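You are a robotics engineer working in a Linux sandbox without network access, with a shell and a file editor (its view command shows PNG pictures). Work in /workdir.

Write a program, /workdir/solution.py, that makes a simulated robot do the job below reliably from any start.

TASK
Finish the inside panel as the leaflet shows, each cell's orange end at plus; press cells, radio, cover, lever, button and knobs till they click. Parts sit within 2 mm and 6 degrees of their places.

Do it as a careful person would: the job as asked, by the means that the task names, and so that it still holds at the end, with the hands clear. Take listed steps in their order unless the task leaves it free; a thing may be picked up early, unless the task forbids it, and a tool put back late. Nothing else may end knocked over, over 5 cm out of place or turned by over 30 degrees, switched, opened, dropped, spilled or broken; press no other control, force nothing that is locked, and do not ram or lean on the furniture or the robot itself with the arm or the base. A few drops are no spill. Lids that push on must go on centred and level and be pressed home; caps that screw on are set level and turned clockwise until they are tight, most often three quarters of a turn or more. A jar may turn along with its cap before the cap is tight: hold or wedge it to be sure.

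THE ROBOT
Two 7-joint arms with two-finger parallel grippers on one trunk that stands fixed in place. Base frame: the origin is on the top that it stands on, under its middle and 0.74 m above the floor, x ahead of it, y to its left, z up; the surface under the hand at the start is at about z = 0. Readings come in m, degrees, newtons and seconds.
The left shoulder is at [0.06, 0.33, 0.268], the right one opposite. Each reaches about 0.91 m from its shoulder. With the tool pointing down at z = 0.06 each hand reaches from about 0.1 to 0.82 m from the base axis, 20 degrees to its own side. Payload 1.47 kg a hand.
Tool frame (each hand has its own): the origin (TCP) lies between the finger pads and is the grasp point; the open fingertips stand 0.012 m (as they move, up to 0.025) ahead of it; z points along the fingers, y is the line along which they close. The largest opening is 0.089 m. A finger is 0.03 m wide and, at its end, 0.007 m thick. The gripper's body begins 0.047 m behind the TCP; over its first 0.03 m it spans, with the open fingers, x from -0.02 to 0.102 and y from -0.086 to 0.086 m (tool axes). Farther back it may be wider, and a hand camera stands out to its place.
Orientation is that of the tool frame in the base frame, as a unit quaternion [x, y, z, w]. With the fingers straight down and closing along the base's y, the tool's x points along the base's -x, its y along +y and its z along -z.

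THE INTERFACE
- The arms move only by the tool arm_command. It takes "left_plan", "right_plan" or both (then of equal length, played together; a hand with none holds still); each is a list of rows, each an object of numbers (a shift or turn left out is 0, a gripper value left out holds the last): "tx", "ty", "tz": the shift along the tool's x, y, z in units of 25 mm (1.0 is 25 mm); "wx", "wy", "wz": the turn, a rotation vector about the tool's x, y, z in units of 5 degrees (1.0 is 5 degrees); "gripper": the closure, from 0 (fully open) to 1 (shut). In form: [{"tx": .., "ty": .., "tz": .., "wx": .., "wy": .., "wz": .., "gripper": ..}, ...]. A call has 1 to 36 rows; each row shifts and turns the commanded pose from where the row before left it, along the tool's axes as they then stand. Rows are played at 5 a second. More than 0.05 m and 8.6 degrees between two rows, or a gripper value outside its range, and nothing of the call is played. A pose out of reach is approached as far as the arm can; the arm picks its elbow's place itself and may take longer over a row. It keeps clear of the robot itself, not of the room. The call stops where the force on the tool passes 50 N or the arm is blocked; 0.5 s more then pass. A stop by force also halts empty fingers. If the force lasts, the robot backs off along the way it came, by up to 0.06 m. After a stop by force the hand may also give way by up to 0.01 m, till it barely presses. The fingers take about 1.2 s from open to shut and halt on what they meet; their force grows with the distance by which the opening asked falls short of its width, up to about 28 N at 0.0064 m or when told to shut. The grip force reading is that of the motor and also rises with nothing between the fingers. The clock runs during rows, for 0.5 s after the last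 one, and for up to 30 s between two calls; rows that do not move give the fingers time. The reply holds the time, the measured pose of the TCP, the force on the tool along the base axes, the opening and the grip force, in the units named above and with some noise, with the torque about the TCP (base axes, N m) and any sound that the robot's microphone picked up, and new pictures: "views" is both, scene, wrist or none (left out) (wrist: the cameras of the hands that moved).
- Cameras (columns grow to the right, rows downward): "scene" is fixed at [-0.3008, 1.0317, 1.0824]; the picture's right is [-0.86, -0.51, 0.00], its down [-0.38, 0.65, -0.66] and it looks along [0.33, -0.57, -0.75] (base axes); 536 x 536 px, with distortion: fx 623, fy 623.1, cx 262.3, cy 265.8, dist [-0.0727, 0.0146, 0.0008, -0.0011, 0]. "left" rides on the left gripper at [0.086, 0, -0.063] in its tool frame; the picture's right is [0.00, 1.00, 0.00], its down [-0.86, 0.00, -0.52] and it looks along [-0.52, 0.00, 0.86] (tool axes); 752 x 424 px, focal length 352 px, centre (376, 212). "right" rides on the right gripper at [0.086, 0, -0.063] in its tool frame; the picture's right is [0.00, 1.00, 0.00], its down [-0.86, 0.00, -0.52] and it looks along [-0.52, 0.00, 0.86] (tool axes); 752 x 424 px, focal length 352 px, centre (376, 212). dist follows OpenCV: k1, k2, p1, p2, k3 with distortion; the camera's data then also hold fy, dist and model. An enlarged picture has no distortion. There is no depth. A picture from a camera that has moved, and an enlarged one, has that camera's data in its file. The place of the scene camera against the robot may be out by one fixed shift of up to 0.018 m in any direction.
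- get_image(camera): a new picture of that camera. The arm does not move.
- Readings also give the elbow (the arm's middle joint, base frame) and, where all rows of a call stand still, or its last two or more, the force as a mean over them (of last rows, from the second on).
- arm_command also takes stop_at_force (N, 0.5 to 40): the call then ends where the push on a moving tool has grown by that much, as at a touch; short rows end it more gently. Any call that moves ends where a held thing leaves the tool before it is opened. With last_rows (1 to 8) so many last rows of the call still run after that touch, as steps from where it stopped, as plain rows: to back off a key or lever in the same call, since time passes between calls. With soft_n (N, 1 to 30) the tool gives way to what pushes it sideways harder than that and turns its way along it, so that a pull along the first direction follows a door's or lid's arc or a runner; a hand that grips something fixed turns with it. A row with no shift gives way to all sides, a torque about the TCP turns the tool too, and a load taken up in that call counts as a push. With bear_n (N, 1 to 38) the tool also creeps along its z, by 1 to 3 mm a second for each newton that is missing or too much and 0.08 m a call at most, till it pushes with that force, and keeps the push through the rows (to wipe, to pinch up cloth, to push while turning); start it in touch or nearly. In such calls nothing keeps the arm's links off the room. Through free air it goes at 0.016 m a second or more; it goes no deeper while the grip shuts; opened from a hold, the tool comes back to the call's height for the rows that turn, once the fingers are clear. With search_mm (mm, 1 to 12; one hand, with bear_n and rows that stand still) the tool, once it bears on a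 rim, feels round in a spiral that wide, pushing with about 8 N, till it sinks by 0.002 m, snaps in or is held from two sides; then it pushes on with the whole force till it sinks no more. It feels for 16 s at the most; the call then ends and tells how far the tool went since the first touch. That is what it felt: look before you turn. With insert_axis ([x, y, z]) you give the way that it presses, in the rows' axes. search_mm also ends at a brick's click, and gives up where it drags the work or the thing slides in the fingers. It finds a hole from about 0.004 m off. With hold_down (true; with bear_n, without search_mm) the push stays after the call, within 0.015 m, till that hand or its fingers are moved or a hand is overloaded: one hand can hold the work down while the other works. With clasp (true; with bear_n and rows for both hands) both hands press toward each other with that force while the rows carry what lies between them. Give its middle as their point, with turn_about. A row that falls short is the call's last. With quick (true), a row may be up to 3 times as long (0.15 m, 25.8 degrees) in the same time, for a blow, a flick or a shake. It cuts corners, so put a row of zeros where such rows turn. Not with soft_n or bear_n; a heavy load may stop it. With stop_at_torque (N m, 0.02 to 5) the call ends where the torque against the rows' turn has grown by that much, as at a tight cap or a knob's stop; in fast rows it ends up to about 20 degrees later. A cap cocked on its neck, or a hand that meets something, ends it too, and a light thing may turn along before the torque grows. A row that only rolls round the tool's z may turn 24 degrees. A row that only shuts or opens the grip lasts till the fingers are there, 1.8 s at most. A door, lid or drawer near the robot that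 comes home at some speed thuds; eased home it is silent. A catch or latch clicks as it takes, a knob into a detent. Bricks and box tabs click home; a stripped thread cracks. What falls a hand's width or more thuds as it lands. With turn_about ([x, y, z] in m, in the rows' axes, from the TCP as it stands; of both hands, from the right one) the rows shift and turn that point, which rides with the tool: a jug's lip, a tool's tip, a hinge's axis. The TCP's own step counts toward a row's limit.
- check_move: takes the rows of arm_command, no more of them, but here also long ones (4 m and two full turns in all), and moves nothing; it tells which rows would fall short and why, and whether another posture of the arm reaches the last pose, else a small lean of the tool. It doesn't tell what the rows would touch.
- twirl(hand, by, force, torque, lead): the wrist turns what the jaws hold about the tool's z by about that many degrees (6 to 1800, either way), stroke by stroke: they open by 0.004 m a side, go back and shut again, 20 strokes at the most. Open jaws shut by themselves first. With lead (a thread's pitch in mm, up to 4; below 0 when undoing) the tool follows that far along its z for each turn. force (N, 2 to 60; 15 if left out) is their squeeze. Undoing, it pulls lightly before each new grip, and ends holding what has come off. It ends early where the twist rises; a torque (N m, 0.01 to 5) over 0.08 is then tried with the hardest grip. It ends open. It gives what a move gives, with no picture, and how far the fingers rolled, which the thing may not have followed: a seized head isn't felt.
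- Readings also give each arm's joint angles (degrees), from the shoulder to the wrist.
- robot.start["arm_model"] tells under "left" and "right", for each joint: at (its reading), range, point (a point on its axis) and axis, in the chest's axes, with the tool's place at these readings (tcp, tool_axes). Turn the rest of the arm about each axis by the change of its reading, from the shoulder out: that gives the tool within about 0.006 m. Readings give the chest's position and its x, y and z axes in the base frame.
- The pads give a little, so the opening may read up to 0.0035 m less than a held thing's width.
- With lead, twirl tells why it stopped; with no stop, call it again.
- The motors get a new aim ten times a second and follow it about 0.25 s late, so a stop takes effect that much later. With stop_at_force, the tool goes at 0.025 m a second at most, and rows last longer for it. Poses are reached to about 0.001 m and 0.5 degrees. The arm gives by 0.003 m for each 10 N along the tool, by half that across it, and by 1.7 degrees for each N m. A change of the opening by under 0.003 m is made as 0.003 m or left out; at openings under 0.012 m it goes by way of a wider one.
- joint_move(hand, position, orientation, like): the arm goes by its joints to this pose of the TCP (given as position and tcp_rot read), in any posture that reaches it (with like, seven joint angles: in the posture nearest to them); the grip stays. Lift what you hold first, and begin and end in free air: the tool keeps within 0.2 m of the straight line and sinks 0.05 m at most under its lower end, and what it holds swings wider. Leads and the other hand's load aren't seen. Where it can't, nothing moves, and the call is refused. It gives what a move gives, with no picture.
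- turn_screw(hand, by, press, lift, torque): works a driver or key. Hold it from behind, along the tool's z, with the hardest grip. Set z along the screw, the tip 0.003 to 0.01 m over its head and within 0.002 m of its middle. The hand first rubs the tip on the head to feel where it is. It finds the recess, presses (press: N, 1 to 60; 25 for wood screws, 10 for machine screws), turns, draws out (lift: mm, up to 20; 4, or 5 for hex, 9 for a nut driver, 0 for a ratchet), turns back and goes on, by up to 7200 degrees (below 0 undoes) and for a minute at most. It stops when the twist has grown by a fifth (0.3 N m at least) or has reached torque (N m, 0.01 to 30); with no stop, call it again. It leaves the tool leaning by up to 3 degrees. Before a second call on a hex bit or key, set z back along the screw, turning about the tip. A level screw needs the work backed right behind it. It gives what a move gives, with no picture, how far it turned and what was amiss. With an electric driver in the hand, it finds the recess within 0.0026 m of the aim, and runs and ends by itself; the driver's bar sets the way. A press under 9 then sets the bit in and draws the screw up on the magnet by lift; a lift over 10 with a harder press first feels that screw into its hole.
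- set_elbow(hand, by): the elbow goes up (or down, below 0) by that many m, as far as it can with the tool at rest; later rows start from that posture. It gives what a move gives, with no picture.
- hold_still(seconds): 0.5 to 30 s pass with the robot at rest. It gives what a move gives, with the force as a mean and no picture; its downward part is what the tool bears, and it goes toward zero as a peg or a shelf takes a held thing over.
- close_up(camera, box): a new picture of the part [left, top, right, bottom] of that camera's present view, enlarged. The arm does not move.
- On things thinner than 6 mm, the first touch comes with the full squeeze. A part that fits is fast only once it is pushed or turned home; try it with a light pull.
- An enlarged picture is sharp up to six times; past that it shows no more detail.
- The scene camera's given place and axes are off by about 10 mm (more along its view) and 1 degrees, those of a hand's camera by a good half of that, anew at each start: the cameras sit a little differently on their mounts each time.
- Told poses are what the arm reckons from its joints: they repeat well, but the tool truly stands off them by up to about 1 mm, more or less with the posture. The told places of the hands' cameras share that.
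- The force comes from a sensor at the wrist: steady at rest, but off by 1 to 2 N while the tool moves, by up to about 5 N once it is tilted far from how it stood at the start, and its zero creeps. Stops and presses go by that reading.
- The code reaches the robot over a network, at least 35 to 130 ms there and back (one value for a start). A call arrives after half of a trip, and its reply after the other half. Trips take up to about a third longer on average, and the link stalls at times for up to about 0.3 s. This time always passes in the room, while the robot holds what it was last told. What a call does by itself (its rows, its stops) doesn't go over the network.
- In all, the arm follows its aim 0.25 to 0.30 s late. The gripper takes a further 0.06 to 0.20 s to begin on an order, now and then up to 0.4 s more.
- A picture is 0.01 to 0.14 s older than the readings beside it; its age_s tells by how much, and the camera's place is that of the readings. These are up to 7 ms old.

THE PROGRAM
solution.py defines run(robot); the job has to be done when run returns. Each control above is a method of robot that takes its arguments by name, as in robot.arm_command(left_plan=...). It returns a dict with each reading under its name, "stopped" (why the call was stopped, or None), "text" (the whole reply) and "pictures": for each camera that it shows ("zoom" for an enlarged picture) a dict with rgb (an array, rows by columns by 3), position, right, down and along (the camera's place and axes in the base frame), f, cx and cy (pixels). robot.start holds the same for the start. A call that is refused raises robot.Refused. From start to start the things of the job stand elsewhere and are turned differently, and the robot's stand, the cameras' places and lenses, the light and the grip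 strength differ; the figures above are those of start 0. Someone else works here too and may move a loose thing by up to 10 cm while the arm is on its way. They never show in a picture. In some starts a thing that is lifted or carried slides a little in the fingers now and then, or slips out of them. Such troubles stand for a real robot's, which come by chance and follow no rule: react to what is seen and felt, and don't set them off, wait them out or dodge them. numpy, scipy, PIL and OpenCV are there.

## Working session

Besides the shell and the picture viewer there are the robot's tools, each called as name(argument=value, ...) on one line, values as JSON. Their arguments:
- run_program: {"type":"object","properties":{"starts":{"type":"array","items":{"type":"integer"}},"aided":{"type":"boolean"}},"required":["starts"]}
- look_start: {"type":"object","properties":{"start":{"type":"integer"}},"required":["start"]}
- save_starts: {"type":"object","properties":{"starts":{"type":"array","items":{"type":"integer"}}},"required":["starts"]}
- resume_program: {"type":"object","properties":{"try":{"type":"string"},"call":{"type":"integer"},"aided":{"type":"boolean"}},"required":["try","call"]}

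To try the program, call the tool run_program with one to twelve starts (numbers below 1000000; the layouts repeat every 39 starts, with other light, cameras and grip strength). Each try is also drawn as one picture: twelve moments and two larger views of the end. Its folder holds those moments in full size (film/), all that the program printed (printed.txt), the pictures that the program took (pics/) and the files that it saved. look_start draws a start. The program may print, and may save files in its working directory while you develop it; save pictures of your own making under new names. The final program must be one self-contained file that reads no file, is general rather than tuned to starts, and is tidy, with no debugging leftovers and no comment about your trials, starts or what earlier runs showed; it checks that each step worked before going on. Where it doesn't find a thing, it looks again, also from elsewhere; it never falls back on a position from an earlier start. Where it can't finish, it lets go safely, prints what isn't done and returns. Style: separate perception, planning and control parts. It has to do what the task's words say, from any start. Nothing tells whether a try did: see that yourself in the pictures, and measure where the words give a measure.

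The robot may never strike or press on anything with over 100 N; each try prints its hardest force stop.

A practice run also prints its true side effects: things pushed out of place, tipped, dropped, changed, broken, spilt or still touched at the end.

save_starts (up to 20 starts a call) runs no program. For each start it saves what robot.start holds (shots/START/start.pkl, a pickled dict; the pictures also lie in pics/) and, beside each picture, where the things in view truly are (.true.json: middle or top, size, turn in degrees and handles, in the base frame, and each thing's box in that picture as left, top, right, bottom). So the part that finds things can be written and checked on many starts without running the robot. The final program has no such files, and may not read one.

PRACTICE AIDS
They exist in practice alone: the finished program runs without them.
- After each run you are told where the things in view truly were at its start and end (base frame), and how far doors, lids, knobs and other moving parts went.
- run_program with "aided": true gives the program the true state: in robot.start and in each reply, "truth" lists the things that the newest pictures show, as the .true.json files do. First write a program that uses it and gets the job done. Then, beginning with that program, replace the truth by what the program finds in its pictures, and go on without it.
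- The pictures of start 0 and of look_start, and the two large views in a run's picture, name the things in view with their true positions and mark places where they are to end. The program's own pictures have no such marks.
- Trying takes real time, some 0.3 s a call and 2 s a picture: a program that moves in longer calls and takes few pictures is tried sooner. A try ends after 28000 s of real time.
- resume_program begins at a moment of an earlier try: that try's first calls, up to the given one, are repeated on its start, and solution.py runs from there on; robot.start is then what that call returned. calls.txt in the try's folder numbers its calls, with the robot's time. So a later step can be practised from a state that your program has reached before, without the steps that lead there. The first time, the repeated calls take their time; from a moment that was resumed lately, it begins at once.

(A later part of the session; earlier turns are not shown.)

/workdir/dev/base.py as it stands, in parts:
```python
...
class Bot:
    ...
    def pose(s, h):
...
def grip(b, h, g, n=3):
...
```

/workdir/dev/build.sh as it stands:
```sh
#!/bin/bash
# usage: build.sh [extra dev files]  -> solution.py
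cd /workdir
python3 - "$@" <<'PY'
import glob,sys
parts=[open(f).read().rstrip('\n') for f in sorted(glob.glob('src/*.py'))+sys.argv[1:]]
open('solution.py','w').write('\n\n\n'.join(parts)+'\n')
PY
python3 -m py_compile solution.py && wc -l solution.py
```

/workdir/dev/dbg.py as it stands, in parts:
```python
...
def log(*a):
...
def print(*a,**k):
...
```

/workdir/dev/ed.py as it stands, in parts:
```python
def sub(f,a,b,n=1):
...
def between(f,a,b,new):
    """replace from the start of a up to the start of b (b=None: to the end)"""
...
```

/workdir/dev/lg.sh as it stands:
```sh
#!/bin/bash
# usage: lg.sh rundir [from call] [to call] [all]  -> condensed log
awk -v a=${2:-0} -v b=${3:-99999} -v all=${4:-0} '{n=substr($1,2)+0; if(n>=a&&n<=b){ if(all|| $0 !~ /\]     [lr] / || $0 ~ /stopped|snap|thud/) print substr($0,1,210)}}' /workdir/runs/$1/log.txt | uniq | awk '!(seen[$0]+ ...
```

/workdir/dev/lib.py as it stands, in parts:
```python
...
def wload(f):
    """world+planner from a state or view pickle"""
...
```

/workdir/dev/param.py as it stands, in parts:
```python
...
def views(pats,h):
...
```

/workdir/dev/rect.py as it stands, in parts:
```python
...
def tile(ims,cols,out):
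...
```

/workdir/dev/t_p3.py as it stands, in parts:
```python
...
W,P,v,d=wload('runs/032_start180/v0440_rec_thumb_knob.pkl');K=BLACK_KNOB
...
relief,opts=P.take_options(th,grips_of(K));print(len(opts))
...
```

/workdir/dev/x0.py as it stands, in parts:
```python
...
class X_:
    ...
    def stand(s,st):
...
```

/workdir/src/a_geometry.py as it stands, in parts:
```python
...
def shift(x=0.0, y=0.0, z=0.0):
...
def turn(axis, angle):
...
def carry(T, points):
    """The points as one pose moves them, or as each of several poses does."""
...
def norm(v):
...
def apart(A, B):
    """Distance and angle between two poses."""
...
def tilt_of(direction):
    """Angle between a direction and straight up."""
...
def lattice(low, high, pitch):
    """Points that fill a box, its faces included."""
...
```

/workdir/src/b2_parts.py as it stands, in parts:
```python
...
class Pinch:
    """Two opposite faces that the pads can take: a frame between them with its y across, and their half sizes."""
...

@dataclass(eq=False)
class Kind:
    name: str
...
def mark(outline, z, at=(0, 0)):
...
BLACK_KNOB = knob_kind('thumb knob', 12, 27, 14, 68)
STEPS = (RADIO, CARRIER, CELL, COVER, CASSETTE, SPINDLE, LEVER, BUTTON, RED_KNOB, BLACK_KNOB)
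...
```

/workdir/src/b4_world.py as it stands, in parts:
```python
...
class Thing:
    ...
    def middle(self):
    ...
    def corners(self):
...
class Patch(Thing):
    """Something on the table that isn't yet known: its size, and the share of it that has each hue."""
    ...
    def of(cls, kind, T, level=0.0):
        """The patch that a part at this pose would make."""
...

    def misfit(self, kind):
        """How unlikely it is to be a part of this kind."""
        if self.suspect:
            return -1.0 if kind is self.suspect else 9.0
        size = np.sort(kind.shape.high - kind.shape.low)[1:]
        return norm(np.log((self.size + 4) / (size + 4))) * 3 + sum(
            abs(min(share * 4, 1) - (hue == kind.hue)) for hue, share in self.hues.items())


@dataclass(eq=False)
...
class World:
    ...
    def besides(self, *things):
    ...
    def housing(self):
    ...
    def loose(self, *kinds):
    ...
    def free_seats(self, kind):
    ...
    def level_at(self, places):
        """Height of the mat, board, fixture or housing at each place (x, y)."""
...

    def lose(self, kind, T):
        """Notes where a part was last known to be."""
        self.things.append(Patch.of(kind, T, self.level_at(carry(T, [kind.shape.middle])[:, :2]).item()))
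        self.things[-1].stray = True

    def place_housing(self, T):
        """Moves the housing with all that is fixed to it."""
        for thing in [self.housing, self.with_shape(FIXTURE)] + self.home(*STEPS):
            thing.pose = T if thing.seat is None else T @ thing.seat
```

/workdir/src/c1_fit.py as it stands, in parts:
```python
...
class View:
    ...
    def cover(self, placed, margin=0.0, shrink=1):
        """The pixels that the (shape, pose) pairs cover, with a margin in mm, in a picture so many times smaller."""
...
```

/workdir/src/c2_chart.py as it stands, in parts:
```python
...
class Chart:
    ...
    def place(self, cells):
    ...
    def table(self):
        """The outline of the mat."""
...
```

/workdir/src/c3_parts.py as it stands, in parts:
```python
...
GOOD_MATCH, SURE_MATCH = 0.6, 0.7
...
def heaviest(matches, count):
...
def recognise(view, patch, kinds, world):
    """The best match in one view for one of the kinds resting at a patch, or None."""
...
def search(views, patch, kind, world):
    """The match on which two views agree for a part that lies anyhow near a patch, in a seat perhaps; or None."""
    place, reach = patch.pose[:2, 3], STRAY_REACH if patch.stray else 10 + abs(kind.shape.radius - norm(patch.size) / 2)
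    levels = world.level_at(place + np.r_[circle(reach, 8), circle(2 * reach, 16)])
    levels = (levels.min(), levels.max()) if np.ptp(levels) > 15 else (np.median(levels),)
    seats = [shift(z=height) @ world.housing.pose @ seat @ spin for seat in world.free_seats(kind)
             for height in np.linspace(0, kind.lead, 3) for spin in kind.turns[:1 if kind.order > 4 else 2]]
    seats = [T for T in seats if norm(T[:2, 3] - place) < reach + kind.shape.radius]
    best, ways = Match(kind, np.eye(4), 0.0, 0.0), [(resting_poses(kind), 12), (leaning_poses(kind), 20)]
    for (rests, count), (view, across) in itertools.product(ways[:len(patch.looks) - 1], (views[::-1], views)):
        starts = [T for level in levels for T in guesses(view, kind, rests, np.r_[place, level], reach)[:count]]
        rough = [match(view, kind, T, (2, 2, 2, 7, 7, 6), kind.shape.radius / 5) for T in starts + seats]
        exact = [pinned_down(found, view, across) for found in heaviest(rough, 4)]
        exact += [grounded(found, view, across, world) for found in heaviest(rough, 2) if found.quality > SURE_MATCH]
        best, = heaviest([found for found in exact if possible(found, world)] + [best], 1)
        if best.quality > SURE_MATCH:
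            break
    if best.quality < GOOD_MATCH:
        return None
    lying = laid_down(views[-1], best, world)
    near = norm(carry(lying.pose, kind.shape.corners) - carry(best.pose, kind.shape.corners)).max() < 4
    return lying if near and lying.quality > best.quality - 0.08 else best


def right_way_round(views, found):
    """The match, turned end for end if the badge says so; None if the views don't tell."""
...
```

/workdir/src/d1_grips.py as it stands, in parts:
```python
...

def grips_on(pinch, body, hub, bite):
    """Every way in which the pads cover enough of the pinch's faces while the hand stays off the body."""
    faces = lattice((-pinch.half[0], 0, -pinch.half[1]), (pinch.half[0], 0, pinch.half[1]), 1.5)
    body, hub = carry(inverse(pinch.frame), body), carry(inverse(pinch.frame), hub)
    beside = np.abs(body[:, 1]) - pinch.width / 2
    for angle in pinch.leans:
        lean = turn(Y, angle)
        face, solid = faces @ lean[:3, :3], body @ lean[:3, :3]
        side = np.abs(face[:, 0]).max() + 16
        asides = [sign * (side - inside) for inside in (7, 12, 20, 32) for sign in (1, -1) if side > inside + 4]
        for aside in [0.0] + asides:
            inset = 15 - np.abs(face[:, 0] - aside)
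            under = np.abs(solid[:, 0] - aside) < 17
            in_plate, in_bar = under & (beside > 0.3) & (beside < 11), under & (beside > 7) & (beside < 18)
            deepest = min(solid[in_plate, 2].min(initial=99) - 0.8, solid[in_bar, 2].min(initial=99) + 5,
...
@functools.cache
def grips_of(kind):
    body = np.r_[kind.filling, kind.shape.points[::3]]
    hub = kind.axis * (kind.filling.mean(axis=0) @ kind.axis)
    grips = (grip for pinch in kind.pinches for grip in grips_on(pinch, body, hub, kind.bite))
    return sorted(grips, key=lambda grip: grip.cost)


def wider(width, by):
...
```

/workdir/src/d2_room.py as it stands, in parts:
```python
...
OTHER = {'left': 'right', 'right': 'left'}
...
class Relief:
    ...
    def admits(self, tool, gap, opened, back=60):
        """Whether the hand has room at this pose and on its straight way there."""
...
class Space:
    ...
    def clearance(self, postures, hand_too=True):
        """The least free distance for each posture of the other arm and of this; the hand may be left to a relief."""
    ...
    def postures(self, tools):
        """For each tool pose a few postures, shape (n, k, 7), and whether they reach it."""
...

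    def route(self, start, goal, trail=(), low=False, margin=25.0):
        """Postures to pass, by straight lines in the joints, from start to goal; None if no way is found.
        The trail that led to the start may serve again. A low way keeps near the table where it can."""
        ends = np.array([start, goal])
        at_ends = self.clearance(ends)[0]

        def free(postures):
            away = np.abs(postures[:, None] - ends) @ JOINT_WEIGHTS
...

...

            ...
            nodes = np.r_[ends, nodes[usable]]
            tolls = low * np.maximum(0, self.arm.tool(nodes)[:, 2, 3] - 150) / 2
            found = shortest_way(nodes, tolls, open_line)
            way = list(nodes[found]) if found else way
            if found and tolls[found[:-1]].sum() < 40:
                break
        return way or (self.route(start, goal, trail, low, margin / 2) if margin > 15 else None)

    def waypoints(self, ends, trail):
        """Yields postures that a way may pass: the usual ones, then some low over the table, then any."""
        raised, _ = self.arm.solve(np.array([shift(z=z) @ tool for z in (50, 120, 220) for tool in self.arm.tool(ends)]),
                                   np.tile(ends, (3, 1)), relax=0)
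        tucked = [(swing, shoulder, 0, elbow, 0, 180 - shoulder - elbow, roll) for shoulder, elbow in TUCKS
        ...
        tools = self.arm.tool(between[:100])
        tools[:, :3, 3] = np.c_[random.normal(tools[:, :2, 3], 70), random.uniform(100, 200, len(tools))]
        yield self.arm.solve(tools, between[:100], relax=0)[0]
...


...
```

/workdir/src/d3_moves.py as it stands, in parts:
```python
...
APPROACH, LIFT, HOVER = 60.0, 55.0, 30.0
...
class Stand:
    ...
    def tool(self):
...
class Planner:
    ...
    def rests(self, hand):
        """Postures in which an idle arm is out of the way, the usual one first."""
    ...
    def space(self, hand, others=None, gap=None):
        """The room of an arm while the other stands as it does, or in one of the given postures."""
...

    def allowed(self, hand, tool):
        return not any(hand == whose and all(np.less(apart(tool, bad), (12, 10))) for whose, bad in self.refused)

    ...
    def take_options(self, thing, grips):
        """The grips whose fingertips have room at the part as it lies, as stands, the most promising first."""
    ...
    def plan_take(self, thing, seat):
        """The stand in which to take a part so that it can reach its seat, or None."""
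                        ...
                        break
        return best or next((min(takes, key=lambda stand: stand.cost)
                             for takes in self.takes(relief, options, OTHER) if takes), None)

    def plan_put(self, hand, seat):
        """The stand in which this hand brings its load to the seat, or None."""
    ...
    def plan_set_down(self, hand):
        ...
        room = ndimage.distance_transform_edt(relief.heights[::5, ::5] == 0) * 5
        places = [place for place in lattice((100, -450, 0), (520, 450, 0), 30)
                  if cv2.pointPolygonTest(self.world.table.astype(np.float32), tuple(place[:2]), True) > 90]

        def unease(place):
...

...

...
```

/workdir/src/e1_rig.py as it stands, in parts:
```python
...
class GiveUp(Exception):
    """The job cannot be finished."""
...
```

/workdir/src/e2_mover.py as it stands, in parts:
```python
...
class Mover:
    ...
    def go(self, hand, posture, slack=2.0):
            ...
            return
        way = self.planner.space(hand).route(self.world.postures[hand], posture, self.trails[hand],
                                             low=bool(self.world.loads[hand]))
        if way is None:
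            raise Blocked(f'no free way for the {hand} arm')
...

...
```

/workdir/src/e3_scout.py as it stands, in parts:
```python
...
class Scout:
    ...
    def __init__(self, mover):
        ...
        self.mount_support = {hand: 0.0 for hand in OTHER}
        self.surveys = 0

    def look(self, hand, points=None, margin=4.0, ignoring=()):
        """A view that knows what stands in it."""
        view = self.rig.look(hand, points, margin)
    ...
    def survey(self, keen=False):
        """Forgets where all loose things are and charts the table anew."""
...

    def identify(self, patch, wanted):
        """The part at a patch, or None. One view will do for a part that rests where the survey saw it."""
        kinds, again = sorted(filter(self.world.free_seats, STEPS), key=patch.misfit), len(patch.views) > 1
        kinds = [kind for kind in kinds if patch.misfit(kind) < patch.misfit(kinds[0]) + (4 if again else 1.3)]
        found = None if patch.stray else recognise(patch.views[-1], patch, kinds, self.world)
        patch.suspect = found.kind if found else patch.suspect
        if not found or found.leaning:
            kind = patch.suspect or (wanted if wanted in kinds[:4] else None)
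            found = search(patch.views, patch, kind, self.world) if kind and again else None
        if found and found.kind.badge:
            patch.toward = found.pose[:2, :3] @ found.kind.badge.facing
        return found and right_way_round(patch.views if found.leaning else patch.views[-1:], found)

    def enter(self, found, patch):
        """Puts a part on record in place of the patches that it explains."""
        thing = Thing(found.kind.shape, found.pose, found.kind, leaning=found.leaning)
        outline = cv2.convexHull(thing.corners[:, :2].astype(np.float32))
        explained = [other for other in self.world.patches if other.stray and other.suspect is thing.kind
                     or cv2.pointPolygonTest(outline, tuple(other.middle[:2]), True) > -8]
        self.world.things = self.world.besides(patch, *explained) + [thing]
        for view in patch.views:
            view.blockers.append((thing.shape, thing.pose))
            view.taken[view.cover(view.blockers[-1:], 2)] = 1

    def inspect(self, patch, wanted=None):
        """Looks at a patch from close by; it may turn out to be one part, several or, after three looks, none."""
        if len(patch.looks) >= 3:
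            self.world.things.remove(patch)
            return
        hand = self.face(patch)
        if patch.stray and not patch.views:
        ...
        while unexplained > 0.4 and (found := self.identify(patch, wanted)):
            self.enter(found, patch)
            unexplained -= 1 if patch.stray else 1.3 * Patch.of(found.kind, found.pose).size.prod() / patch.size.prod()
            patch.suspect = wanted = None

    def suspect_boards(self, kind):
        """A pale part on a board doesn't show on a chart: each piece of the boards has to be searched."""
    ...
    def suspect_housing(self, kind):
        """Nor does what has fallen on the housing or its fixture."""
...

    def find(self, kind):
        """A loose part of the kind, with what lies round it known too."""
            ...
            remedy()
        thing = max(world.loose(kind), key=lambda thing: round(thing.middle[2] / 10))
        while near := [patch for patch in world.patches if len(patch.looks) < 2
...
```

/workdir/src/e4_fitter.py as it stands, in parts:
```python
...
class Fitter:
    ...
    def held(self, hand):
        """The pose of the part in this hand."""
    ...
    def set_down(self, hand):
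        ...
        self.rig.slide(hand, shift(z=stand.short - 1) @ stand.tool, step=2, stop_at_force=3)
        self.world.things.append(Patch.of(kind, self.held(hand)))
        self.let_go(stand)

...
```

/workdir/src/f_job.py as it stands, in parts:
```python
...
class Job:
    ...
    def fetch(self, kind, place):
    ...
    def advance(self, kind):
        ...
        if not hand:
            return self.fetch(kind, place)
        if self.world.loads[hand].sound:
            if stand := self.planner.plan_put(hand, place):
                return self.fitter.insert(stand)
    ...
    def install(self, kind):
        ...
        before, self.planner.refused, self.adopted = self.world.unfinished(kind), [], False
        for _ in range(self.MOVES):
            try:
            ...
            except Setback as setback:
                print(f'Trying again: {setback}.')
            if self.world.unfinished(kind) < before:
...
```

```bash
cd /workdir; cat >> dev/t_p3.py <<'E'
print('fine')
K2=replace(K,pinches=[replace(p,leans=tuple(range(120,241,5))) for p in K.pinches[:4]]+[Pinch(shift(z=11.4)@turn(Z,a),27,(0,1.6),2,tuple(range(120,241,5))) for a in range(0,180,5)])
G=grips_of(K2);relief,opts=P.take_options(th,G);print(len(G),len(opts))
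for body in (6,3):
  relief.for_body=cv2.dilate(relief.heights,np.ones((2*body+1,)*2))+body
  seen=set();ok=[]
  for s in opts:
    key=(s.grip.tool[:3,:3]*15).round().astype(int).tobytes()
    if key in seen: continue
    if relief.admits(s.tool,s.grip.width,wider(s.grip.width,5),APPROACH): seen.add(key);ok.append(replace(s,opened=wider(s.grip.width,5)))
  print(len(ok))
  for hand in OTHER:
    sp=P.space(hand,P.rests(OTHER[hand]),32)
    q,u=sp.postures([s.tool for s in ok]);res=[]
    for k,s in enumerate(ok):
        if u[k].any():
            c=sp.clearance(q[k][u[k]],False).max(axis=0);res.append((c.max(),k))
    res.sort(reverse=True)
    print(hand,len(res),[(round(c),'w%.0f'%ok[k].grip.width,'tilt%.0f'%tilt_of(-ok[k].tool[:3,2]),'az%.0f'%np.degrees(np.arctan2(-ok[k].tool[1,2],-ok[k].tool[0,2]))) for c,k in res[:10]])
E
OMP_NUM_THREADS=1 python3 dev/t_p3.py | tail -8
```

```text
fine
74628 31398
430
left 413 [(19, 'w27', 'tilt20', 'az35'), (17, 'w27', 'tilt20', 'az9'), (17, 'w27', 'tilt25', 'az-1'), (17, 'w27', 'tilt20', 'az4'), (17, 'w27', 'tilt20', 'az-1'), (16, 'w27', 'tilt25', 'az4'), (15, 'w27', 'tilt25', 'az9'), (14, 'w27', 'tilt40', 'az44'), (14, 'w27', 'tilt40', 'az24'), (13, 'w27', 'tilt35', 'az45')]
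right 294 [(10, 'w27', 'tilt35', 'az-56'), (9, 'w27', 'tilt30', 'az-61'), (9, 'w27', 'tilt55', 'az-81'), (9, 'w27', 'tilt60', 'az-86'), (9, 'w27', 'tilt40', 'az-76'), (8, 'w27', 'tilt40', 'az-71'), (8, 'w27', 'tilt45', 'az-76'), (8, 'w27', 'tilt35', 'az-71'), (8, 'w27', 'tilt35', 'az-66'), (8, 'w27', 'tilt50', 'az-81')]
567
left 542 [(24, 'w27', 'tilt25', 'az-6'), (23, 'w27', 'tilt25', 'az-1'), (21, 'w27', 'tilt25', 'az4'), (20, 'w27', 'tilt25', 'az9'), (18, 'w27', 'tilt20', 'az30'), (17, 'w27', 'tilt40', 'az24'), (17, 'w27', 'tilt20', 'az9'), (17, 'w27', 'tilt40', 'az29'), (17, 'w27', 'tilt20', 'az4'), (17, 'w27', 'tilt20', 'az-1')]
right 404 [(14, 'w27', 'tilt35', 'az-61'), (13, 'w27', 'tilt35', 'az-56'), (12, 'w27', 'tilt40', 'az-71'), (12, 'w27', 'tilt35', 'az-66'), (9, 'w27', 'tilt30', 'az-61'), (9, 'w27', 'tilt60', 'az-81'), (9, 'w27', 'tilt55', 'az-81'), (9, 'w27', 'tilt50', 'az-76'), (9, 'w27', 'tilt60', 'az-86'), (9, 'w27', 'tilt35', 'az-51')]
```

```bash
cd /workdir; python3 - <<'E'
exec(open('/workdir/dev/ed.py').read())
# finer grips as a last resort
sub('d1','def grips_on(pinch, body, hub, bite):','def grips_on(pinch, body, hub, bite, offset):')
sub('d1','lean = turn(Y, angle)','lean = turn(Y, angle + offset)')
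sub('d1','''def grips_of(kind):
''','''def grips_of(kind, offset=0):
    """The grips on a part, the safest first; with an offset, those that lean between the usual ones."""
''')
sub('d1','hub, kind.bite))','hub, kind.bite, offset))')
sub('d3','''        return best or next((min(takes, key=lambda stand: stand.cost)
                             for takes in self.takes(relief, options, OTHER) if takes), None)
''','''        anyhow = (takes for offset in (0, 5, -5)
                  for takes in self.takes(*self.take_options(thing, grips_of(kind, offset)), OTHER) if takes)
        return best or min(next(anyhow, []), key=lambda stand: stand.cost, default=None)
''')
# patches
between('b4','    def misfit(self, kind):','@dataclass(eq=False)\nclass Load','''    def misfit(self, kind):
        """How unlikely it is to be a part of this kind; below 0 where it is thought to be one."""
        size = np.sort(kind.shape.high - kind.shape.low)[1:]
        unlike = 1.5 if not self.hues else norm(np.log((self.size + 4) / (size + 4))) * 3 + sum(
            abs(min(share * 4, 1) - (hue == kind.hue)) for hue, share in self.hues.items())
        return unlike if not self.suspect else min(unlike, 4) / 4 - 1.1 if kind is self.suspect else 9.0


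''')
between('b4','    def lose(self, kind, T):','    def place_housing','''    def mark(self, kind, T):
        """Notes a place where a part has to be looked at again."""
        self.things.append(Patch.of(kind, T, self.level_at(carry(T, [kind.shape.middle])[:, :2]).item()))
        return self.things[-1]

    def lose(self, kind, T):
        """Notes where a part was last known to be."""
        self.mark(kind, T).stray = True

    def strays(self, kind):
        return [patch for patch in self.patches if patch.stray and patch.suspect is kind]

    def inside_table(self, places):
        """How far each place lies from the table's edge."""
        return np.array([cv2.pointPolygonTest(self.table.astype(np.float32), place[:2].tolist(), True) for place in places])

''')
sub('e4','self.world.things.append(Patch.of(kind, self.held(hand)))','self.world.mark(kind, self.held(hand))')
sub('d3','''        places = [place for place in lattice((100, -450, 0), (520, 450, 0), 30)
                  if cv2.pointPolygonTest(self.world.table.astype(np.float32), tuple(place[:2]), True) > 90]
''','''        places = lattice((100, -450, 0), (520, 450, 0), 30)
        places = places[self.world.inside_table(places) > 90]
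''')
# routes
sub('d2','def route(self, start, goal, trail=(), low=False, margin=25.0):','def route(self, start, goal, trail, toll, margin=25.0):')
sub('d2','The trail that led to the start may serve again. A low way keeps near the table where it can."""','The trail that led to the start may serve again. toll gives the cost of passing places with the tool."""')
sub('d2','tolls = low * np.maximum(0, self.arm.tool(nodes)[:, 2, 3] - 150) / 2','tolls = toll(self.arm.tool(nodes)[:, :3, 3])')
sub('d2','tolls[found[:-1]].sum() < 40','tolls[found[:-1]].sum() < 20')
sub('d2','self.route(start, goal, trail, low, margin / 2)','self.route(start, goal, trail, toll, margin / 2)')
sub('d2','for z in (50, 120, 220) for tool','for z in (25, 55, 120, 220) for tool')
sub('d2','np.tile(ends, (3, 1)), relax=0)','np.tile(ends, (4, 1)), relax=0)')
sub('d2','random.uniform(100, 200, len(tools))','random.uniform(95, 185, len(tools))')
sub('d3','''    def allowed(self, hand, tool):''','''    def plan_way(self, hand, goal, trail):
        """The postures on the way to a goal, or None. A load is carried low and well within the table."""
        def toll(places):
            if not self.world.loads[hand]:
                return np.zeros(len(places))
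            return (np.maximum(0, places[:, 2] - 130) + np.maximum(0, 200 - self.world.inside_table(places))) / 2
        return self.space(hand).route(self.world.postures[hand], goal, trail, toll)

    def allowed(self, hand, tool):''')
sub('e2','''        way = self.planner.space(hand).route(self.world.postures[hand], posture, self.trails[hand],
                                             low=bool(self.world.loads[hand]))
''','''        way = self.planner.plan_way(hand, posture, self.trails[hand])
''')
# scout
sub('e3','''        self.surveys = 0
''','''        self.surveys = 0
        self.remedies = []      # what is left to try should the part in work be missed
        self.hunches = []       # matches for it that were too weak to act on at once
''')
between('e3','        if not found or found.leaning:','    def inspect(',"""        if not found or found.leaning:
            kind = patch.suspect or (wanted if wanted in kinds[:4] else None)
            found = search(patch.views, patch, kind, self.world) if kind and again else None
        if not found:
            return None
        oriented = right_way_round(patch.views if found.leaning else patch.views[-1:], found)
        if found.leaning and found.quality < SURE_MATCH:
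            self.hunches += [oriented] * (oriented is not None and found.kind is wanted)
            return None
        if not oriented and patch.stray:
            self.world.things = self.world.besides(*self.world.strays(found.kind))
            patch = self.world.mark(found.kind, found.pose)
        if not oriented:
            patch.toward = found.pose[:2, :3] @ found.kind.badge.facing
        return oriented

    def enter(self, found):
        \"\"\"Puts a part on record in place of the patches that it explains.\"\"\"
        thing = Thing(found.kind.shape, found.pose, found.kind, leaning=found.leaning)
        outline = cv2.convexHull(thing.corners[:, :2].astype(np.float32))
        explained = [patch for patch in self.world.patches if cv2.pointPolygonTest(outline, tuple(patch.middle[:2]), True) > -8]
        self.world.things = self.world.besides(*explained, *self.world.strays(found.kind)) + [thing]

""")
sub('e3','''            self.enter(found, patch)
''','''            self.world.things = self.world.besides(patch)
            self.enter(found)
            for view in patch.views:
                view.blockers.append((found.kind.shape, found.pose))
                view.taken[view.cover(view.blockers[-1:], 2)] = 1
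''')
between('e3','    def find(self, kind):','        thing = max(world.loose(kind)',"""    def follow_hunch(self):
        if self.hunches:
            best, = heaviest(self.hunches, 1)
            self.hunches = [other for other in self.hunches if apart(other.pose, best.pose)[0] > 10]
            self.enter(best)

    def expect(self, kind):
        \"\"\"Starts afresh on the ways to find a part of this kind.\"\"\"
        self.hunches = []
        self.remedies = [self.survey, lambda: self.suspect_boards(kind), lambda: self.suspect_housing(kind),
                         lambda: self.survey(keen=True)] + [self.follow_hunch] * 3

    def find(self, kind):
        \"\"\"A loose part of the kind, with what lies round it known too.\"\"\"
        world = self.world
        while not world.loose(kind) or world.strays(kind):
            doubt = 5 if len(self.remedies) > 3 else np.inf
            if likely := [patch for patch in world.patches if patch.misfit(kind) < doubt]:
                with contextlib.suppress(Blocked):
                    self.inspect(min(likely, key=lambda patch: patch.misfit(kind) + len(patch.looks) / 2), kind)
            elif self.remedies:
                self.remedies.pop(0)()
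            else:
                raise GiveUp(f'the {kind.name} is nowhere to be seen')
""")
sub('f_','''            return self.fetch(kind, place)
''','''            return self.fetch(kind, place)
        self.scout.expect(kind)
''')
sub('f_','''        for _ in range(self.MOVES):''','''        self.scout.expect(kind)
        for _ in range(self.MOVES):''')
E
grep -n "route(" dev/*.py | cut -c1-120; cat dev/t_carry.py; sort dev/o0.txt dev/o1.txt | awk '$0~/ P / && ($(NF)>2.5 || $0~/None/ || $(NF-2)<0.76)' | tr '\n' ';'; cat dev/o?.txt | wc -l
```

```text
dev/t_low.py:8:    W.postures[OTHER[h]]=st.rest;t=time.time();way=P.space(h).route(W.postures[h],st.before,low=True)
dev/t_route.py:6:t=time.time();print(sp.route(a,b),time.time()-t)
dev/x0.py:27:        way=s.P.space(h).route(s.W.postures[h],q)
dev/x1.py:6:        way=P.space(h).route(W.postures[h],q)
import re,glob,sys
for f in sorted(glob.glob(sys.argv[1]+'/log.txt')):
    out=[];held={};kind=None;cur=None
    for l in open(f):
        m=re.search(r'ADVANCE (.*)',l)
        if m: kind=m[1]
        m=re.match(r'\[(\d+) ([\d.]+)\]     ([lr]) (\S+) (.*?)p \[(.*?)\].*gap ([\d.]+)',l)
        if not m: continue
        n,t,h,what,rest,p,gap=m.groups();p=[float(x) for x in p.split()];gap=float(gap)
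        if what=='grip':
            if rest.startswith('1.00') and gap>2: held[h]=[kind,n,float(t),0,0]
            elif h in held:
                k=held.pop(h)
                if k[3]>200: out.append(f"{k[0]}@{k[1]} z{k[3]:.0f} m{k[4]} {float(t)-k[2]:.0f}s")
        elif h in held and what=='joint_move':
            held[h][3]=max(held[h][3],p[2]);held[h][4]+=1
    print(f.split('/')[-2][-3:],' | '.join(out))
029_121/v0152_carrier L2 stray P 29s 0.77 err 2.8;029_126/v0108_carrier L2 stray P 38s 0.74 err 1.3;029_126/v0326_lever L2  P 16s 0.85 err 2.9;031_166/v0394_button L2 stray P 9s 0.7 err 1.6;24
```

```bash
cd /workdir; python3 - <<'E'
exec(open('/workdir/dev/ed.py').read())
between('e3','    def identify(self, patch, wanted):','    def enter(',"""    def identify(self, patch, wanted):
        \"\"\"The part at a patch, or None. One view will do for a part that rests where the survey saw it.\"\"\"
        kinds, again = sorted(filter(self.world.free_seats, STEPS), key=patch.misfit), len(patch.views) > 1
        kinds = [kind for kind in kinds if patch.misfit(kind) < patch.misfit(kinds[0]) + (4 if again else 1.3)]
        found = None if patch.stray else recognise(patch.views[-1], patch, kinds, self.world)
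        patch.suspect = found.kind if found else patch.suspect
        if found and not found.leaning:
            return self.oriented(found, patch)
        kind = patch.suspect or (wanted if wanted in kinds[:4] else None)
        found = search(patch.views, patch, kind, self.world) if kind and again else None
        if found and found.quality > SURE_MATCH:
            return self.oriented(found, patch)
        if found and kind is wanted:
            self.hunches.append(right_way_round(patch.views, found) or found)
        return None

    def oriented(self, found, patch):
        \"\"\"The match with its ends the right way round; if the views don't tell, None, and a better look is prepared.\"\"\"
        turned = right_way_round(patch.views if found.leaning else patch.views[-1:], found)
        if not turned:
            if patch.stray:
                self.world.things = self.world.besides(*self.world.strays(found.kind))
                patch = self.world.mark(found.kind, found.pose)
            patch.toward = found.pose[:2, :3] @ found.kind.badge.facing
        return turned

""")
sub('c3',"return lying if near and lying.quality > best.quality - 0.08 else best","return replace(lying, quality=best.quality) if near and lying.quality > best.quality - 0.08 else best")
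E
cat > dev/t_low.py <<'E'
exec(open('dev/lib.py').read())
import re
# every carry with plan_put in the given runs: via points old-style vs now
for r in sorted(sum((glob.glob(a) for a in sys.argv[1:]),[])):
    out=[];tt=0
    for f in sorted(glob.glob(r+'/s*.pkl')):
        W,P=wload(f);h=next((h for h,l in W.loads.items() if l),None)
        if not h: continue
        K=W.loads[h].kind;st=P.plan_put(h,W.housing.pose@W.free_seats(K)[0])
        if not st: continue
        W.postures[OTHER[h]]=st.rest;t=time.process_time();way=P.plan_way(h,st.before,[]);t=time.process_time()-t;tt+=t
        if way is None: out.append(K.name[:4]+' NONE');continue
        q=np.concatenate([np.linspace(a,b,12) for a,b in zip([W.postures[h]]+way,way)]);p=W.arms[h].tool(q)[:,:3,3]
        if len(way)>1: out.append('%s%s n%d z%.0f e%.0f %.0fs'%(K.name[:4],f[-7:-4],len(way),p[:,2].max(),W.inside_table(p).min(),t))
    print(r[-3:],' | '.join(out),flush=True)
E
OMP_NUM_THREADS=1 timeout 570 python3 dev/t_low.py runs/032_start188 runs/032_start184 runs/032_start180 runs/032_start187 runs/032_start193
```

```text
180 radi062 n2 z191 e244 0s | carr090 n2 z126 e312 0s | cell145 n2 z129 e225 0s | cell172 n2 z125 e206 0s | cell199 n2 z122 e211 0s | cove246 n2 z136 e177 1s | cove263 n2 z140 e181 0s | cass288 n2 z140 e288 0s | leve337 n2 z160 e269 0s | butt NONE | priv400 n2 z132 e250 0s
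184 carr087 n2 z121 e331 0s | cell124 n2 z121 e263 0s | cell157 n2 z138 e288 0s | cell186 n2 z126 e281 0s | cell214 n2 z125 e244 0s | cove241 n2 z132 e172 0s | cass263 n2 z125 e329 0s | leve313 n2 z159 e192 0s | butt417 n2 z170 e317 0s | priv445 n2 z126 e331 0s
187 radi059 n2 z167 e278 0s | carr086 n3 z174 e194 1s | cell127 n2 z123 e217 0s | cell166 n3 z120 e205 1s | cell200 n3 z141 e181 0s | cell231 n2 z119 e278 0s | cove260 n2 z122 e157 0s | cass293 n2 z129 e281 0s | butt388 n2 z168 e277 0s | priv422 n2 z122 e179 0s
188 radi063 n2 z191 e299 0s | carr087 n2 z122 e178 0s | cell122 n2 z130 e240 0s | cell153 n2 z126 e277 0s | cell180 n2 z125 e278 0s | cell208 n2 z124 e261 0s | cass270 n2 z167 e287 0s | leve326 n4 z164 e171 4s
193 carr091 n3 z157 e147 4s | carr125 n2 z155 e332 0s | carr138 n2 z124 e331 0s | cell185 n2 z131 e244 0s | cell215 n2 z114 e291 0s | cell244 n2 z136 e253 0s | cell272 n2 z116 e321 0s | cove295 n2 z133 e334 0s | cove301 n2 z132 e333 0s | cass337 n2 z136 e195 0s | leve449 n2 z192 e302 0s | butt515 n3 z162 e300 0s | priv546 n2 z115 e320 0s | thum579 n3 z136 e180 1s
```

```bash
cd /workdir; dev/lg.sh 032_start180 350 385 1 | sed 's/array//g; s/  */ /g' | grep -v "plan_look" | cut -c1-130 | head -36
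```

```text
[350 633.4] l joint_move p [270.3 262.3 127.6] e [ 0.1 -0.1 -0.7] gap 0.0 F [-0.5 0.4 0.1] 
[351 634.7] l rows3 p [269.5 262.9 106.2] e [-0.7 0.5 -0.1] gap 0.0 F [-0.3 0.4 0.2] 
[352 636.9] l rows9 stop_at_force=14 p [271.1 262.2 99.8] e [0. 0. 0.] gap 0.0 F [-0.3 0.4 0.6] stopped in row 8 ( 
[353 638.9] l rows8 stop_at_force=28 p [270.9 262.5 99.8] e [0. 0. 0.] gap 0.0 F [-0.3 0.5 1.8] stopped in row 7 ( 
[354 641.5] l rows11 stop_at_force=40 p [270.9 262.3 98.7] e [0. 0. 0.] gap 0.0 F [-0.6 0.5 1.4] stopped in row 10 snap 
[355 643.3] l rows6 p [269.8 262.2 154. ] e [-1.1 -0.1 0.3] gap 0.0 F [-0.2 0.5 0.2] 
[355 643.3] pressed; clicks 1
[355 643.3] ADVANCE button
[356 643.3] recognise 9s [158. 255.] [24. 26.] ['thumb knob', 'button', 'privacy knob'] -> ('button', 0.93, False, ([157.7, 254.1,
[356 643.3] plan_take 31s left cost 28.0 tilt 15 w 20.6 open 35 short 0.0 grip [ 0. 3.3 35.4 -119.3 119.3 15.7]
[357 675.0] l grip 0.61 p [269.7 262.2 153.6] e [-1.2 -0.1 -0.1] gap 34.8 F [-0.3 0.4 0.1] 
[358 688.0] l joint_move p [345.8 69. 236.5] e [ 0.1 -0.3 -0.2] gap 34.8 F [-0.4 0.3 0.2] 
[359 691.1] l joint_move p [186.4 178.9 144.7] e [-0.4 0.2 0.1] gap 34.8 F [-0.2 0.1 0.3] 
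[360 692.2] l joint_move p [158.7 242.3 93.3] e [-0.4 -0.1 -0.4] gap 34.8 F [-0.1 -0.3 0.1] 
[362 692.2] confirm button [-0.2 -1.6 -0.2 -0. -0.3 0.5] 0.91 [157.5 252.5 7.4]
[363 693.9] l rows3 p [157.9 247.4 70.5] e [-0.1 0.5 0.2] gap 34.8 F [-0.2 0.5 0.1] 
[364 696.6] l rows10 stop_at_force=6 p [157.1 256. 35.5] e [-0.2 0. -0. ] gap 34.8 F [-0.3 0.3 0.2] 
[365 698.2] l grip 1.00 p [157.1 256. 35.5] e [-0.2 0. -0. ] gap 20.9 F [-0.3 0.3 0.3] 
[366 700.2] l rows7 p [158.7 243.5 88.9] e [0.4 0.2 0. ] gap 20.9 F [-0.3 0.4 0.1] 
[367 700.2] in hand button [-0.3 0.5 0.2 1.2 0.1 -1. ] sup 0.78 0.71
[367 700.2] ADVANCE button
[367 700.2] plan_put 0s left cost 3.6 tilt 15 w 20.9 open 25 short 0 grip [ 0.7 3. 35.4 -119.1 120.7 17.6]
[368 704.4] l joint_move p [186.1 178.3 145. ] e [-0.2 -0.4 0.4] gap 20.9 F [-0.4 0.1 0.3] 
[368 704.4] !! joint_move the robot refused joint_move: it found no way there; nothing moved
[369 706.9] l joint_move p [339.5 95.6 179.4] e [ 0. 0.5 -0. ] gap 20.9 F [-0.4 0.2 0.6] 
[369 706.9] !! joint_move the robot refused joint_move: it found no way there; nothing moved
[370 708.5] l joint_move p [346.6 75.1 181.8] e [-0.1 0. -0.5] gap 20.9 F [-0.5 0.4 0.2] 
[371 709.7] l joint_move p [341.9 60.1 178.4] e [-0.4 0. 0.2] gap 20.9 F [-0.3 0.2 0.4] 
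[372 711.5] l joint_move p [307.3 57.6 149.2] e [-0.2 0.4 -0.2] gap 20.9 F [-0.1 0.1 0.3] 
[373 714.2] l joint_move p [270.7 265.9 139.2] e [-0.2 0.8 -0.2] gap 20.9 F [0. 0.1 0. ] 
[374 715.4] l rows3 p [271. 265.3 125.8] e [0.1 0.2 0.4] gap 20.9 F [0. 0.2 0.3] 
[376 715.4] in hand button [-0.3 0. 0.3 0. -0.5 0.1] sup 0.83 0.81
[376 715.4] socket housing moved [ 0.9 0.6 0. 0. 0. -0.3] sup [0.43, 0.49] base [-0.4 -0.7 0.4 -0.1 0. 0.5] at [270.7 262.1 67.4]
[377 718.1] l rows3 p [271. 265.3 112.6] e [-0.4 0.4 -0.5] gap 20.9 F [0. 0.4 0.3] 
[378 719.9] l rows9 stop_at_force=6 p [271.5 265.2 108.8] e [0. 0. 0.] gap 20.9 F [-0.2 0.4 0.7] stopped in row 6 ( 
[379 726.5] l rows4 bear_n=6 search_mm=3.5 p [270.2 264. 104.2] e [0. 0. 0.] gap 20.9 F [-0.1 0.5 1.3] stopped in row 4 (left hand
```

```bash
cd /workdir; grep -ah "PRINT" runs/029*/log.txt runs/031*/log.txt runs/032*/log.txt | sed 's/.*PRINT //; s/Trying again: //; s/the [a-z]* knob/the X/; s/the \(radio\|cell\|carrier\|cover\|cassette\|spindle\|lever\|button\)/the X/' | grep -v "end clock" | cut -c1-70 | sort | uniq -c | sort -rn | head -24; cat dev/o?.txt | wc -l
```

```text
     29 All parts are fitted.
     23 the X slipped out of the fingers.
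     21 the robot refused joint_move: it found no way there; nothing moved.
     16 the fingers missed the X.
     15 the X has moved in the fingers.
     12 the X lies a little otherwise than it seemed.
      9 the X is not where it was.
      7 no free way for the left arm.
      6 the X is not home.
      4 the X jammed in its socket.
      3 the X did not find its socket.
      2 the right hand did not arrive.
      2 the left arm was stopped on its way.
      2 no posture found for the next move.
      1 The cell is down on its seat, but no click was heard.
      1 Stopped, as the X is nowhere to be seen. Not fitted: radio, carrier, c
      1 Stopped, as the X is nowhere to be seen. Not fitted: lever, button, pr
      1 Stopped, as the X is nowhere to be seen. Not fitted: cell, cover, cass
      1 Stopped, as the X is nowhere to be seen. Not fitted: cassette, spindle
      1 Stopped, as the X is nowhere to be seen. Not fitted: button, privacy k
      1 Stopped, as no way was found to take the X. Not fitted: thumb knob.
34
```

```bash
cd /workdir; grep -a "PRINT.*\(no free way\|robot refused\|did not arrive\|no posture\|was stopped\)" runs/029*/log.txt runs/031*/log.txt runs/032*/log.txt | sed 's/runs.//; s/.log.txt//; s/PRINT Trying again: //' | awk '{k=$1" "$4" "$5; sub(/:.*/,"",k); c[k" "$3" "$4" "$5]++; f[k" "$3" "$4" "$5]=f[k" "$3" "$4" "$5]" "$1} END{for(k in c) print c[k],k, substr(f[k],1,90)}'; grep -ac "robot refused joint_move" runs/032*/log.txt | tr '\n' ' ' | sed 's/runs.032_start//g; s/.log.txt//g'
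```

```text
6 029_start147 no free way  029_start147:[319 029_start147:[319 029_start147:[319 029_start147:[319 029_start147:[319
1 029_start147 the left arm  029_start147:[81
11 029_start128 the robot refused  029_start128:[338 029_start128:[348 029_start128:[355 029_start128:[359 029_start128:[373
1 029_start121 no posture found  029_start121:[220
1 032_start193 the left arm  032_start193:[478
2 029_start147 the robot refused  029_start147:[340 029_start147:[346
1 031_start174 no free way  031_start174:[411
8 029_start142 the robot refused  029_start142:[352 029_start142:[359 029_start142:[365 029_start142:[374 029_start142:[381
1 029_start125 the right hand  029_start125:[292
1 029_start139 no posture found  029_start139:[145
1 032_start185 the right hand  032_start185:[228
180:3 182:3 183:0 184:0 185:0 187:6 188:1 189:2 190:0 191:0 192:0 193:4 
```

```bash
cd /workdir; dev/lg.sh 032_start185 218 245 1 | sed 's/array//g; s/  */ /g' | grep -v "plan_look" | cut -c1-150 | head -30;  dev/lg.sh 032_start183 240 260 0 | sed 's/array//g; s/  */ /g' | cut -c1-150
```

```text
[218 383.3] r joint_move p [ 536.1 -434.2 286.7] e [-0.6 -2.2 0. ] gap 88.5 F [0. 0.1 0. ] 
[219 384.7] r joint_move p [ 574.8 -201.6 179.3] e [-0.3 -0.4 -0.1] gap 88.5 F [0.2 0.1 0. ] 
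[220 384.7] recognise 3s [ 541.3 -201.2] [ 70.3 107. ] ['cover'] -> ('cover', 0.96, False, ([ 542.3, -200.1, 8.2]), 0, None)
[220 384.7] plan_take 1s right cost 5.1 tilt 0 w 12.0 open 26 short 0.0 grip [ -0. 0. 33.3 0. 180. 0. ]
[221 391.3] r grip 0.71 p [ 574.9 -201.2 179.1] e [-0.2 -0. -0.3] gap 25.8 F [-0.1 0.2 0.1] 
[222 393.8] r joint_move p [ 541.8 -199.4 92.7] e [0.1 0.8 0. ] gap 25.8 F [-0.1 0.1 -0.1] 
[224 393.8] confirm cover [-0.8 -1.1 0.2 -0.6 0.1 -0.1] 1.01 [ 541.6 -201.2 8.3]
[225 395.4] r rows3 p [ 540.7 -200.7 69.1] e [-0.5 -0.1 0.3] gap 25.8 F [-0.2 0.2 0.1] 
[226 398.2] r rows10 stop_at_force=6 p [ 541.5 -200.8 35.1] e [0. 0. 0.] gap 25.8 F [0.1 0.1 0.5] stopped in row 10 
[227 399.1] r grip 0.71 p [ 541.4 -200.8 35.2] e [-0.1 0. 0.1] gap 25.8 F [0. 0.1 0.2] 
[228 401.5] r rows9 p [ 541.2 -200.3 120.3] e [ 0.1 -0.2 0.2] gap 25.8 F [ 0.1 0.1 -0.1] 
[228 401.5] PRINT Trying again: the right hand did not arrive.
[228 401.5] ADVANCE cover
[229 401.5] look round True [([542.0, -201.0], [66.0, 100.0])]
[231 403.8] r grip 0.00 p [ 541.1 -200.5 119.9] e [-0. -0.4 -0.2] gap 88.8 F [ 0.1 0. -0.1] 
[232 406.3] r joint_move p [ 574.7 -201.1 179.4] e [-0.1 0. -0.1] gap 88.8 F [-0.1 0.2 -0.3] 
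[233 407.7] r joint_move p [ 570.9 -184.1 179.2] e [ 0. 0.2 -0.2] gap 88.8 F [0.1 0.3 0.1] 
[234 407.7] search 11s [ 541.6 -201.2 0. ] [ 66.1 100. ] cover -> (0.89, ([ 542.4, -200.1, 8.7]), 0, None)
[234 407.7] plan_take 1s right cost 5.1 tilt 0 w 12.0 open 26 short 0.0 grip [ -0. 0. 33.3 180. 0. 0. ]
[235 421.7] r grip 0.71 p [ 570.9 -184.1 179.1] e [ 0. 0.2 -0.3] gap 25.5 F [-0.1 0.1 0. ] 
[236 422.8] r joint_move p [ 571.1 -185.6 229.2] e [ 0.4 -0.6 0.5] gap 25.5 F [0.1 0.1 0. ] 
[237 424.2] r joint_move p [ 558.3 -192. 184.8] e [-0.3 0.1 -0.3] gap 25.5 F [-0.1 0. 0. ] 
[238 425.6] r joint_move p [ 542.3 -199.9 93.2] e [0.1 0.1 0. ] gap 25.5 F [ 0.2 -0.1 0. ] 
[240 425.6] confirm cover [-0.8 -1. 0.1 0.6 0.2 -0.2] 1.03 [ 541.6 -201.2 8.8]
[241 427.2] r rows3 p [ 540.9 -202. 69.5] e [-0.7 -0.4 0.2] gap 25.5 F [-0.1 -0.1 0.1] 
[242 429.8] r rows10 stop_at_force=6 p [ 541.9 -201.4 34.8] e [ 0.3 -0. 1.5] gap 25.5 F [0.2 0.8 2.2] 
[243 431.4] r grip 1.00 p [ 542.5 -201.7 34.9] e [ 0.9 -0.3 1.6] gap 11.8 F [0.6 0.2 3.9] 
[244 433.6] r rows8 p [ 542.9 -201.7 90. ] e [ 0.4 -0. 0.1] gap 11.8 F [ 0.1 0. -0.3] 
[245 433.6] in hand cover [-0.5 0.8 0.1 -0.1 0.2 0.1] sup 0.71 0.91
[245 433.6] ADVANCE cover
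[243 440.4] in hand cover [ 0.5 0.6 -0.2 0. 0.3 0.1] sup 0.73 0.9
[243 440.4] ADVANCE cover
[243 440.4] plan_put 0s right cost 1.1 tilt 0 w 11.5 open 16 short 0 grip [ 0.5 0.1 34.8 180. 0.3 -0.2]
[248 445.5] in hand cover [ 3.3 0. 3.1 -0. 0.2 0.1] sup 0.73 0.81
[249 447.4] PRINT Trying again: the cover has moved in the fingers.
[249 447.4] ADVANCE cover
[249 447.4] plan_put 0s right cost 1.1 tilt 0 w 11.5 open 16 short 0 grip [ -2.8 0.1 37.9 180. 0.4 -0.5]
[254 453.7] in hand cover [ 2.8 -0.1 2.7 -0. -1.4 0. ] sup 0.76 0.88
[255 455.6] PRINT Trying again: the cover has moved in the fingers.
[255 455.6] ADVANCE cover
[255 455.6] plan_put 0s right cost 1.1 tilt 1 w 11.5 open 16 short 0 grip [ -6.1 0. 40.5 -180. -0.4 -1.7]
[259 457.7] in hand cover [ 0.3 0. -0. 0. -0.3 -0. ] sup 0.74 0.8
[259 457.7] socket housing moved [ 0.6 1.1 0. -0. 0. 0. ] sup [0.74, 0.85] base [ 0. 0. 0. 0. 0. -0.] at [ 220.1 -110.1 35. ]
```

```bash
cd /workdir; sleep 570; cat dev/o?.txt | wc -l
```

```text
76
```

```bash
cd /workdir; sleep 500; cat dev/o?.txt | wc -l; sort dev/o0.txt dev/o1.txt | awk '$0~/ P / && ($(NF)>2.5 || $0~/None/ || $(NF-2)<0.76)' | tr '\n' ';'; echo; sort dev/o0.txt dev/o1.txt | grep ' A ' | grep -v "None None" | tr '\n' ';'; grep -c ' A ' dev/o?.txt
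```

```text
94
029_121/v0152_carrier L2 stray P 29s 0.77 err 2.8;029_126/v0108_carrier L2 stray P 38s 0.74 err 1.3;029_126/v0326_lever L2  P 16s 0.85 err 2.9;031_166/v0394_button L2 stray P 9s 0.7 err 1.6;031_175/v0099_carrier L2 stray P 23s 0.73 err 0.4;032_187/v0281_lever L2  P 15s 0.98 err 2.9;032_189/v0349_cover L2 stray P 42s 0.66 err 111.9;032_193/v0377_lever L2  P 15s 0.81 err 3.4;032_193/v0401_lever L2 stray P 18s 0.76 err 3.4;032_193/v0404_lever L3 stray P 122s 0.66 err 3.3;032_193/v0432_lever L3  P 16s 0.87 err 4.6;
026_78/v0392_button L2 stray A 9s 0.83 False;026_78/v0430_button L2 stray A 8s 0.79 False;026_78/v0467_button L2 stray A 9s 0.8 False;026_79/v0158_cell L2 stray A 8s 0.91 False;029_125/v0218_cell L2 stray A 8s 0.98 False;031_169/v0205_cell L3 stray A 11s 0.82 False;031_175/v0232_cell L2 stray A 19s 0.67 False;031_175/v0254_cell L2 stray A 19s 0.65 False;031_175/v0321_cell L2 stray A 9s 0.85 False;031_175/v0505_cell L2 stray A 21s 0.79 False;dev/o0.txt:21
dev/o1.txt:21
```

```bash
cd /workdir; sleep 545; cat dev/o?.txt | wc -l; sort dev/o0.txt dev/o1.txt | grep ' A ' | grep -v "None None" | grep "032_" | tr '\n' ';'; pgrep -f t_search | wc -l
```

```text
114
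032_188/v0856_lever L2 stray A 45s 0.61 False;032_189/v0237_cell L2 stray A 9s 0.88 False;0
```

```bash
cd /workdir; cat > dev/t_p4.py <<'E'
exec(open('dev/lib.py').read())
W,P,v,d=wload('runs/032_start180/v0440_rec_thumb_knob.pkl');K=BLACK_KNOB
W.things=[t for t in W.things if not(isinstance(t,Patch) and norm(t.middle[:2]-(170,320))<20)];th=Thing(K.shape,d['items'][0][1],K);W.things.append(th)
t=time.time();s=P.plan_take(th,W.housing.pose@K.seats[0]);print(time.time()-t,s and (s.hand,s.cost,tilt_of(-s.tool[:3,2]),s.grip.width,s.opened))
W.gaps[s.hand]=s.opened;W.postures[OTHER[s.hand]]=s.rest;print(P.plan_way(s.hand,s.before,[]))
E
OMP_NUM_THREADS=1 python3 dev/t_p4.py; ls dev/resume.txt; dev/build.sh dev/dbg.py; python3 -c "import solution"
```

```text
31.426154136657715 ('left', np.float64(15.455109164950926), np.float64(39.91662778998883), 27, 41)
[array([ -24.46,  -20.7 ,   -9.08,  162.93,   11.49,   75.29, -164.32]), array([ -23.96,  -15.48,   -9.18,  164.04,   12.62,   69.24, -166.25])]
2724 solution.pyls: cannot access 'dev/resume.txt': No such file or directory
```

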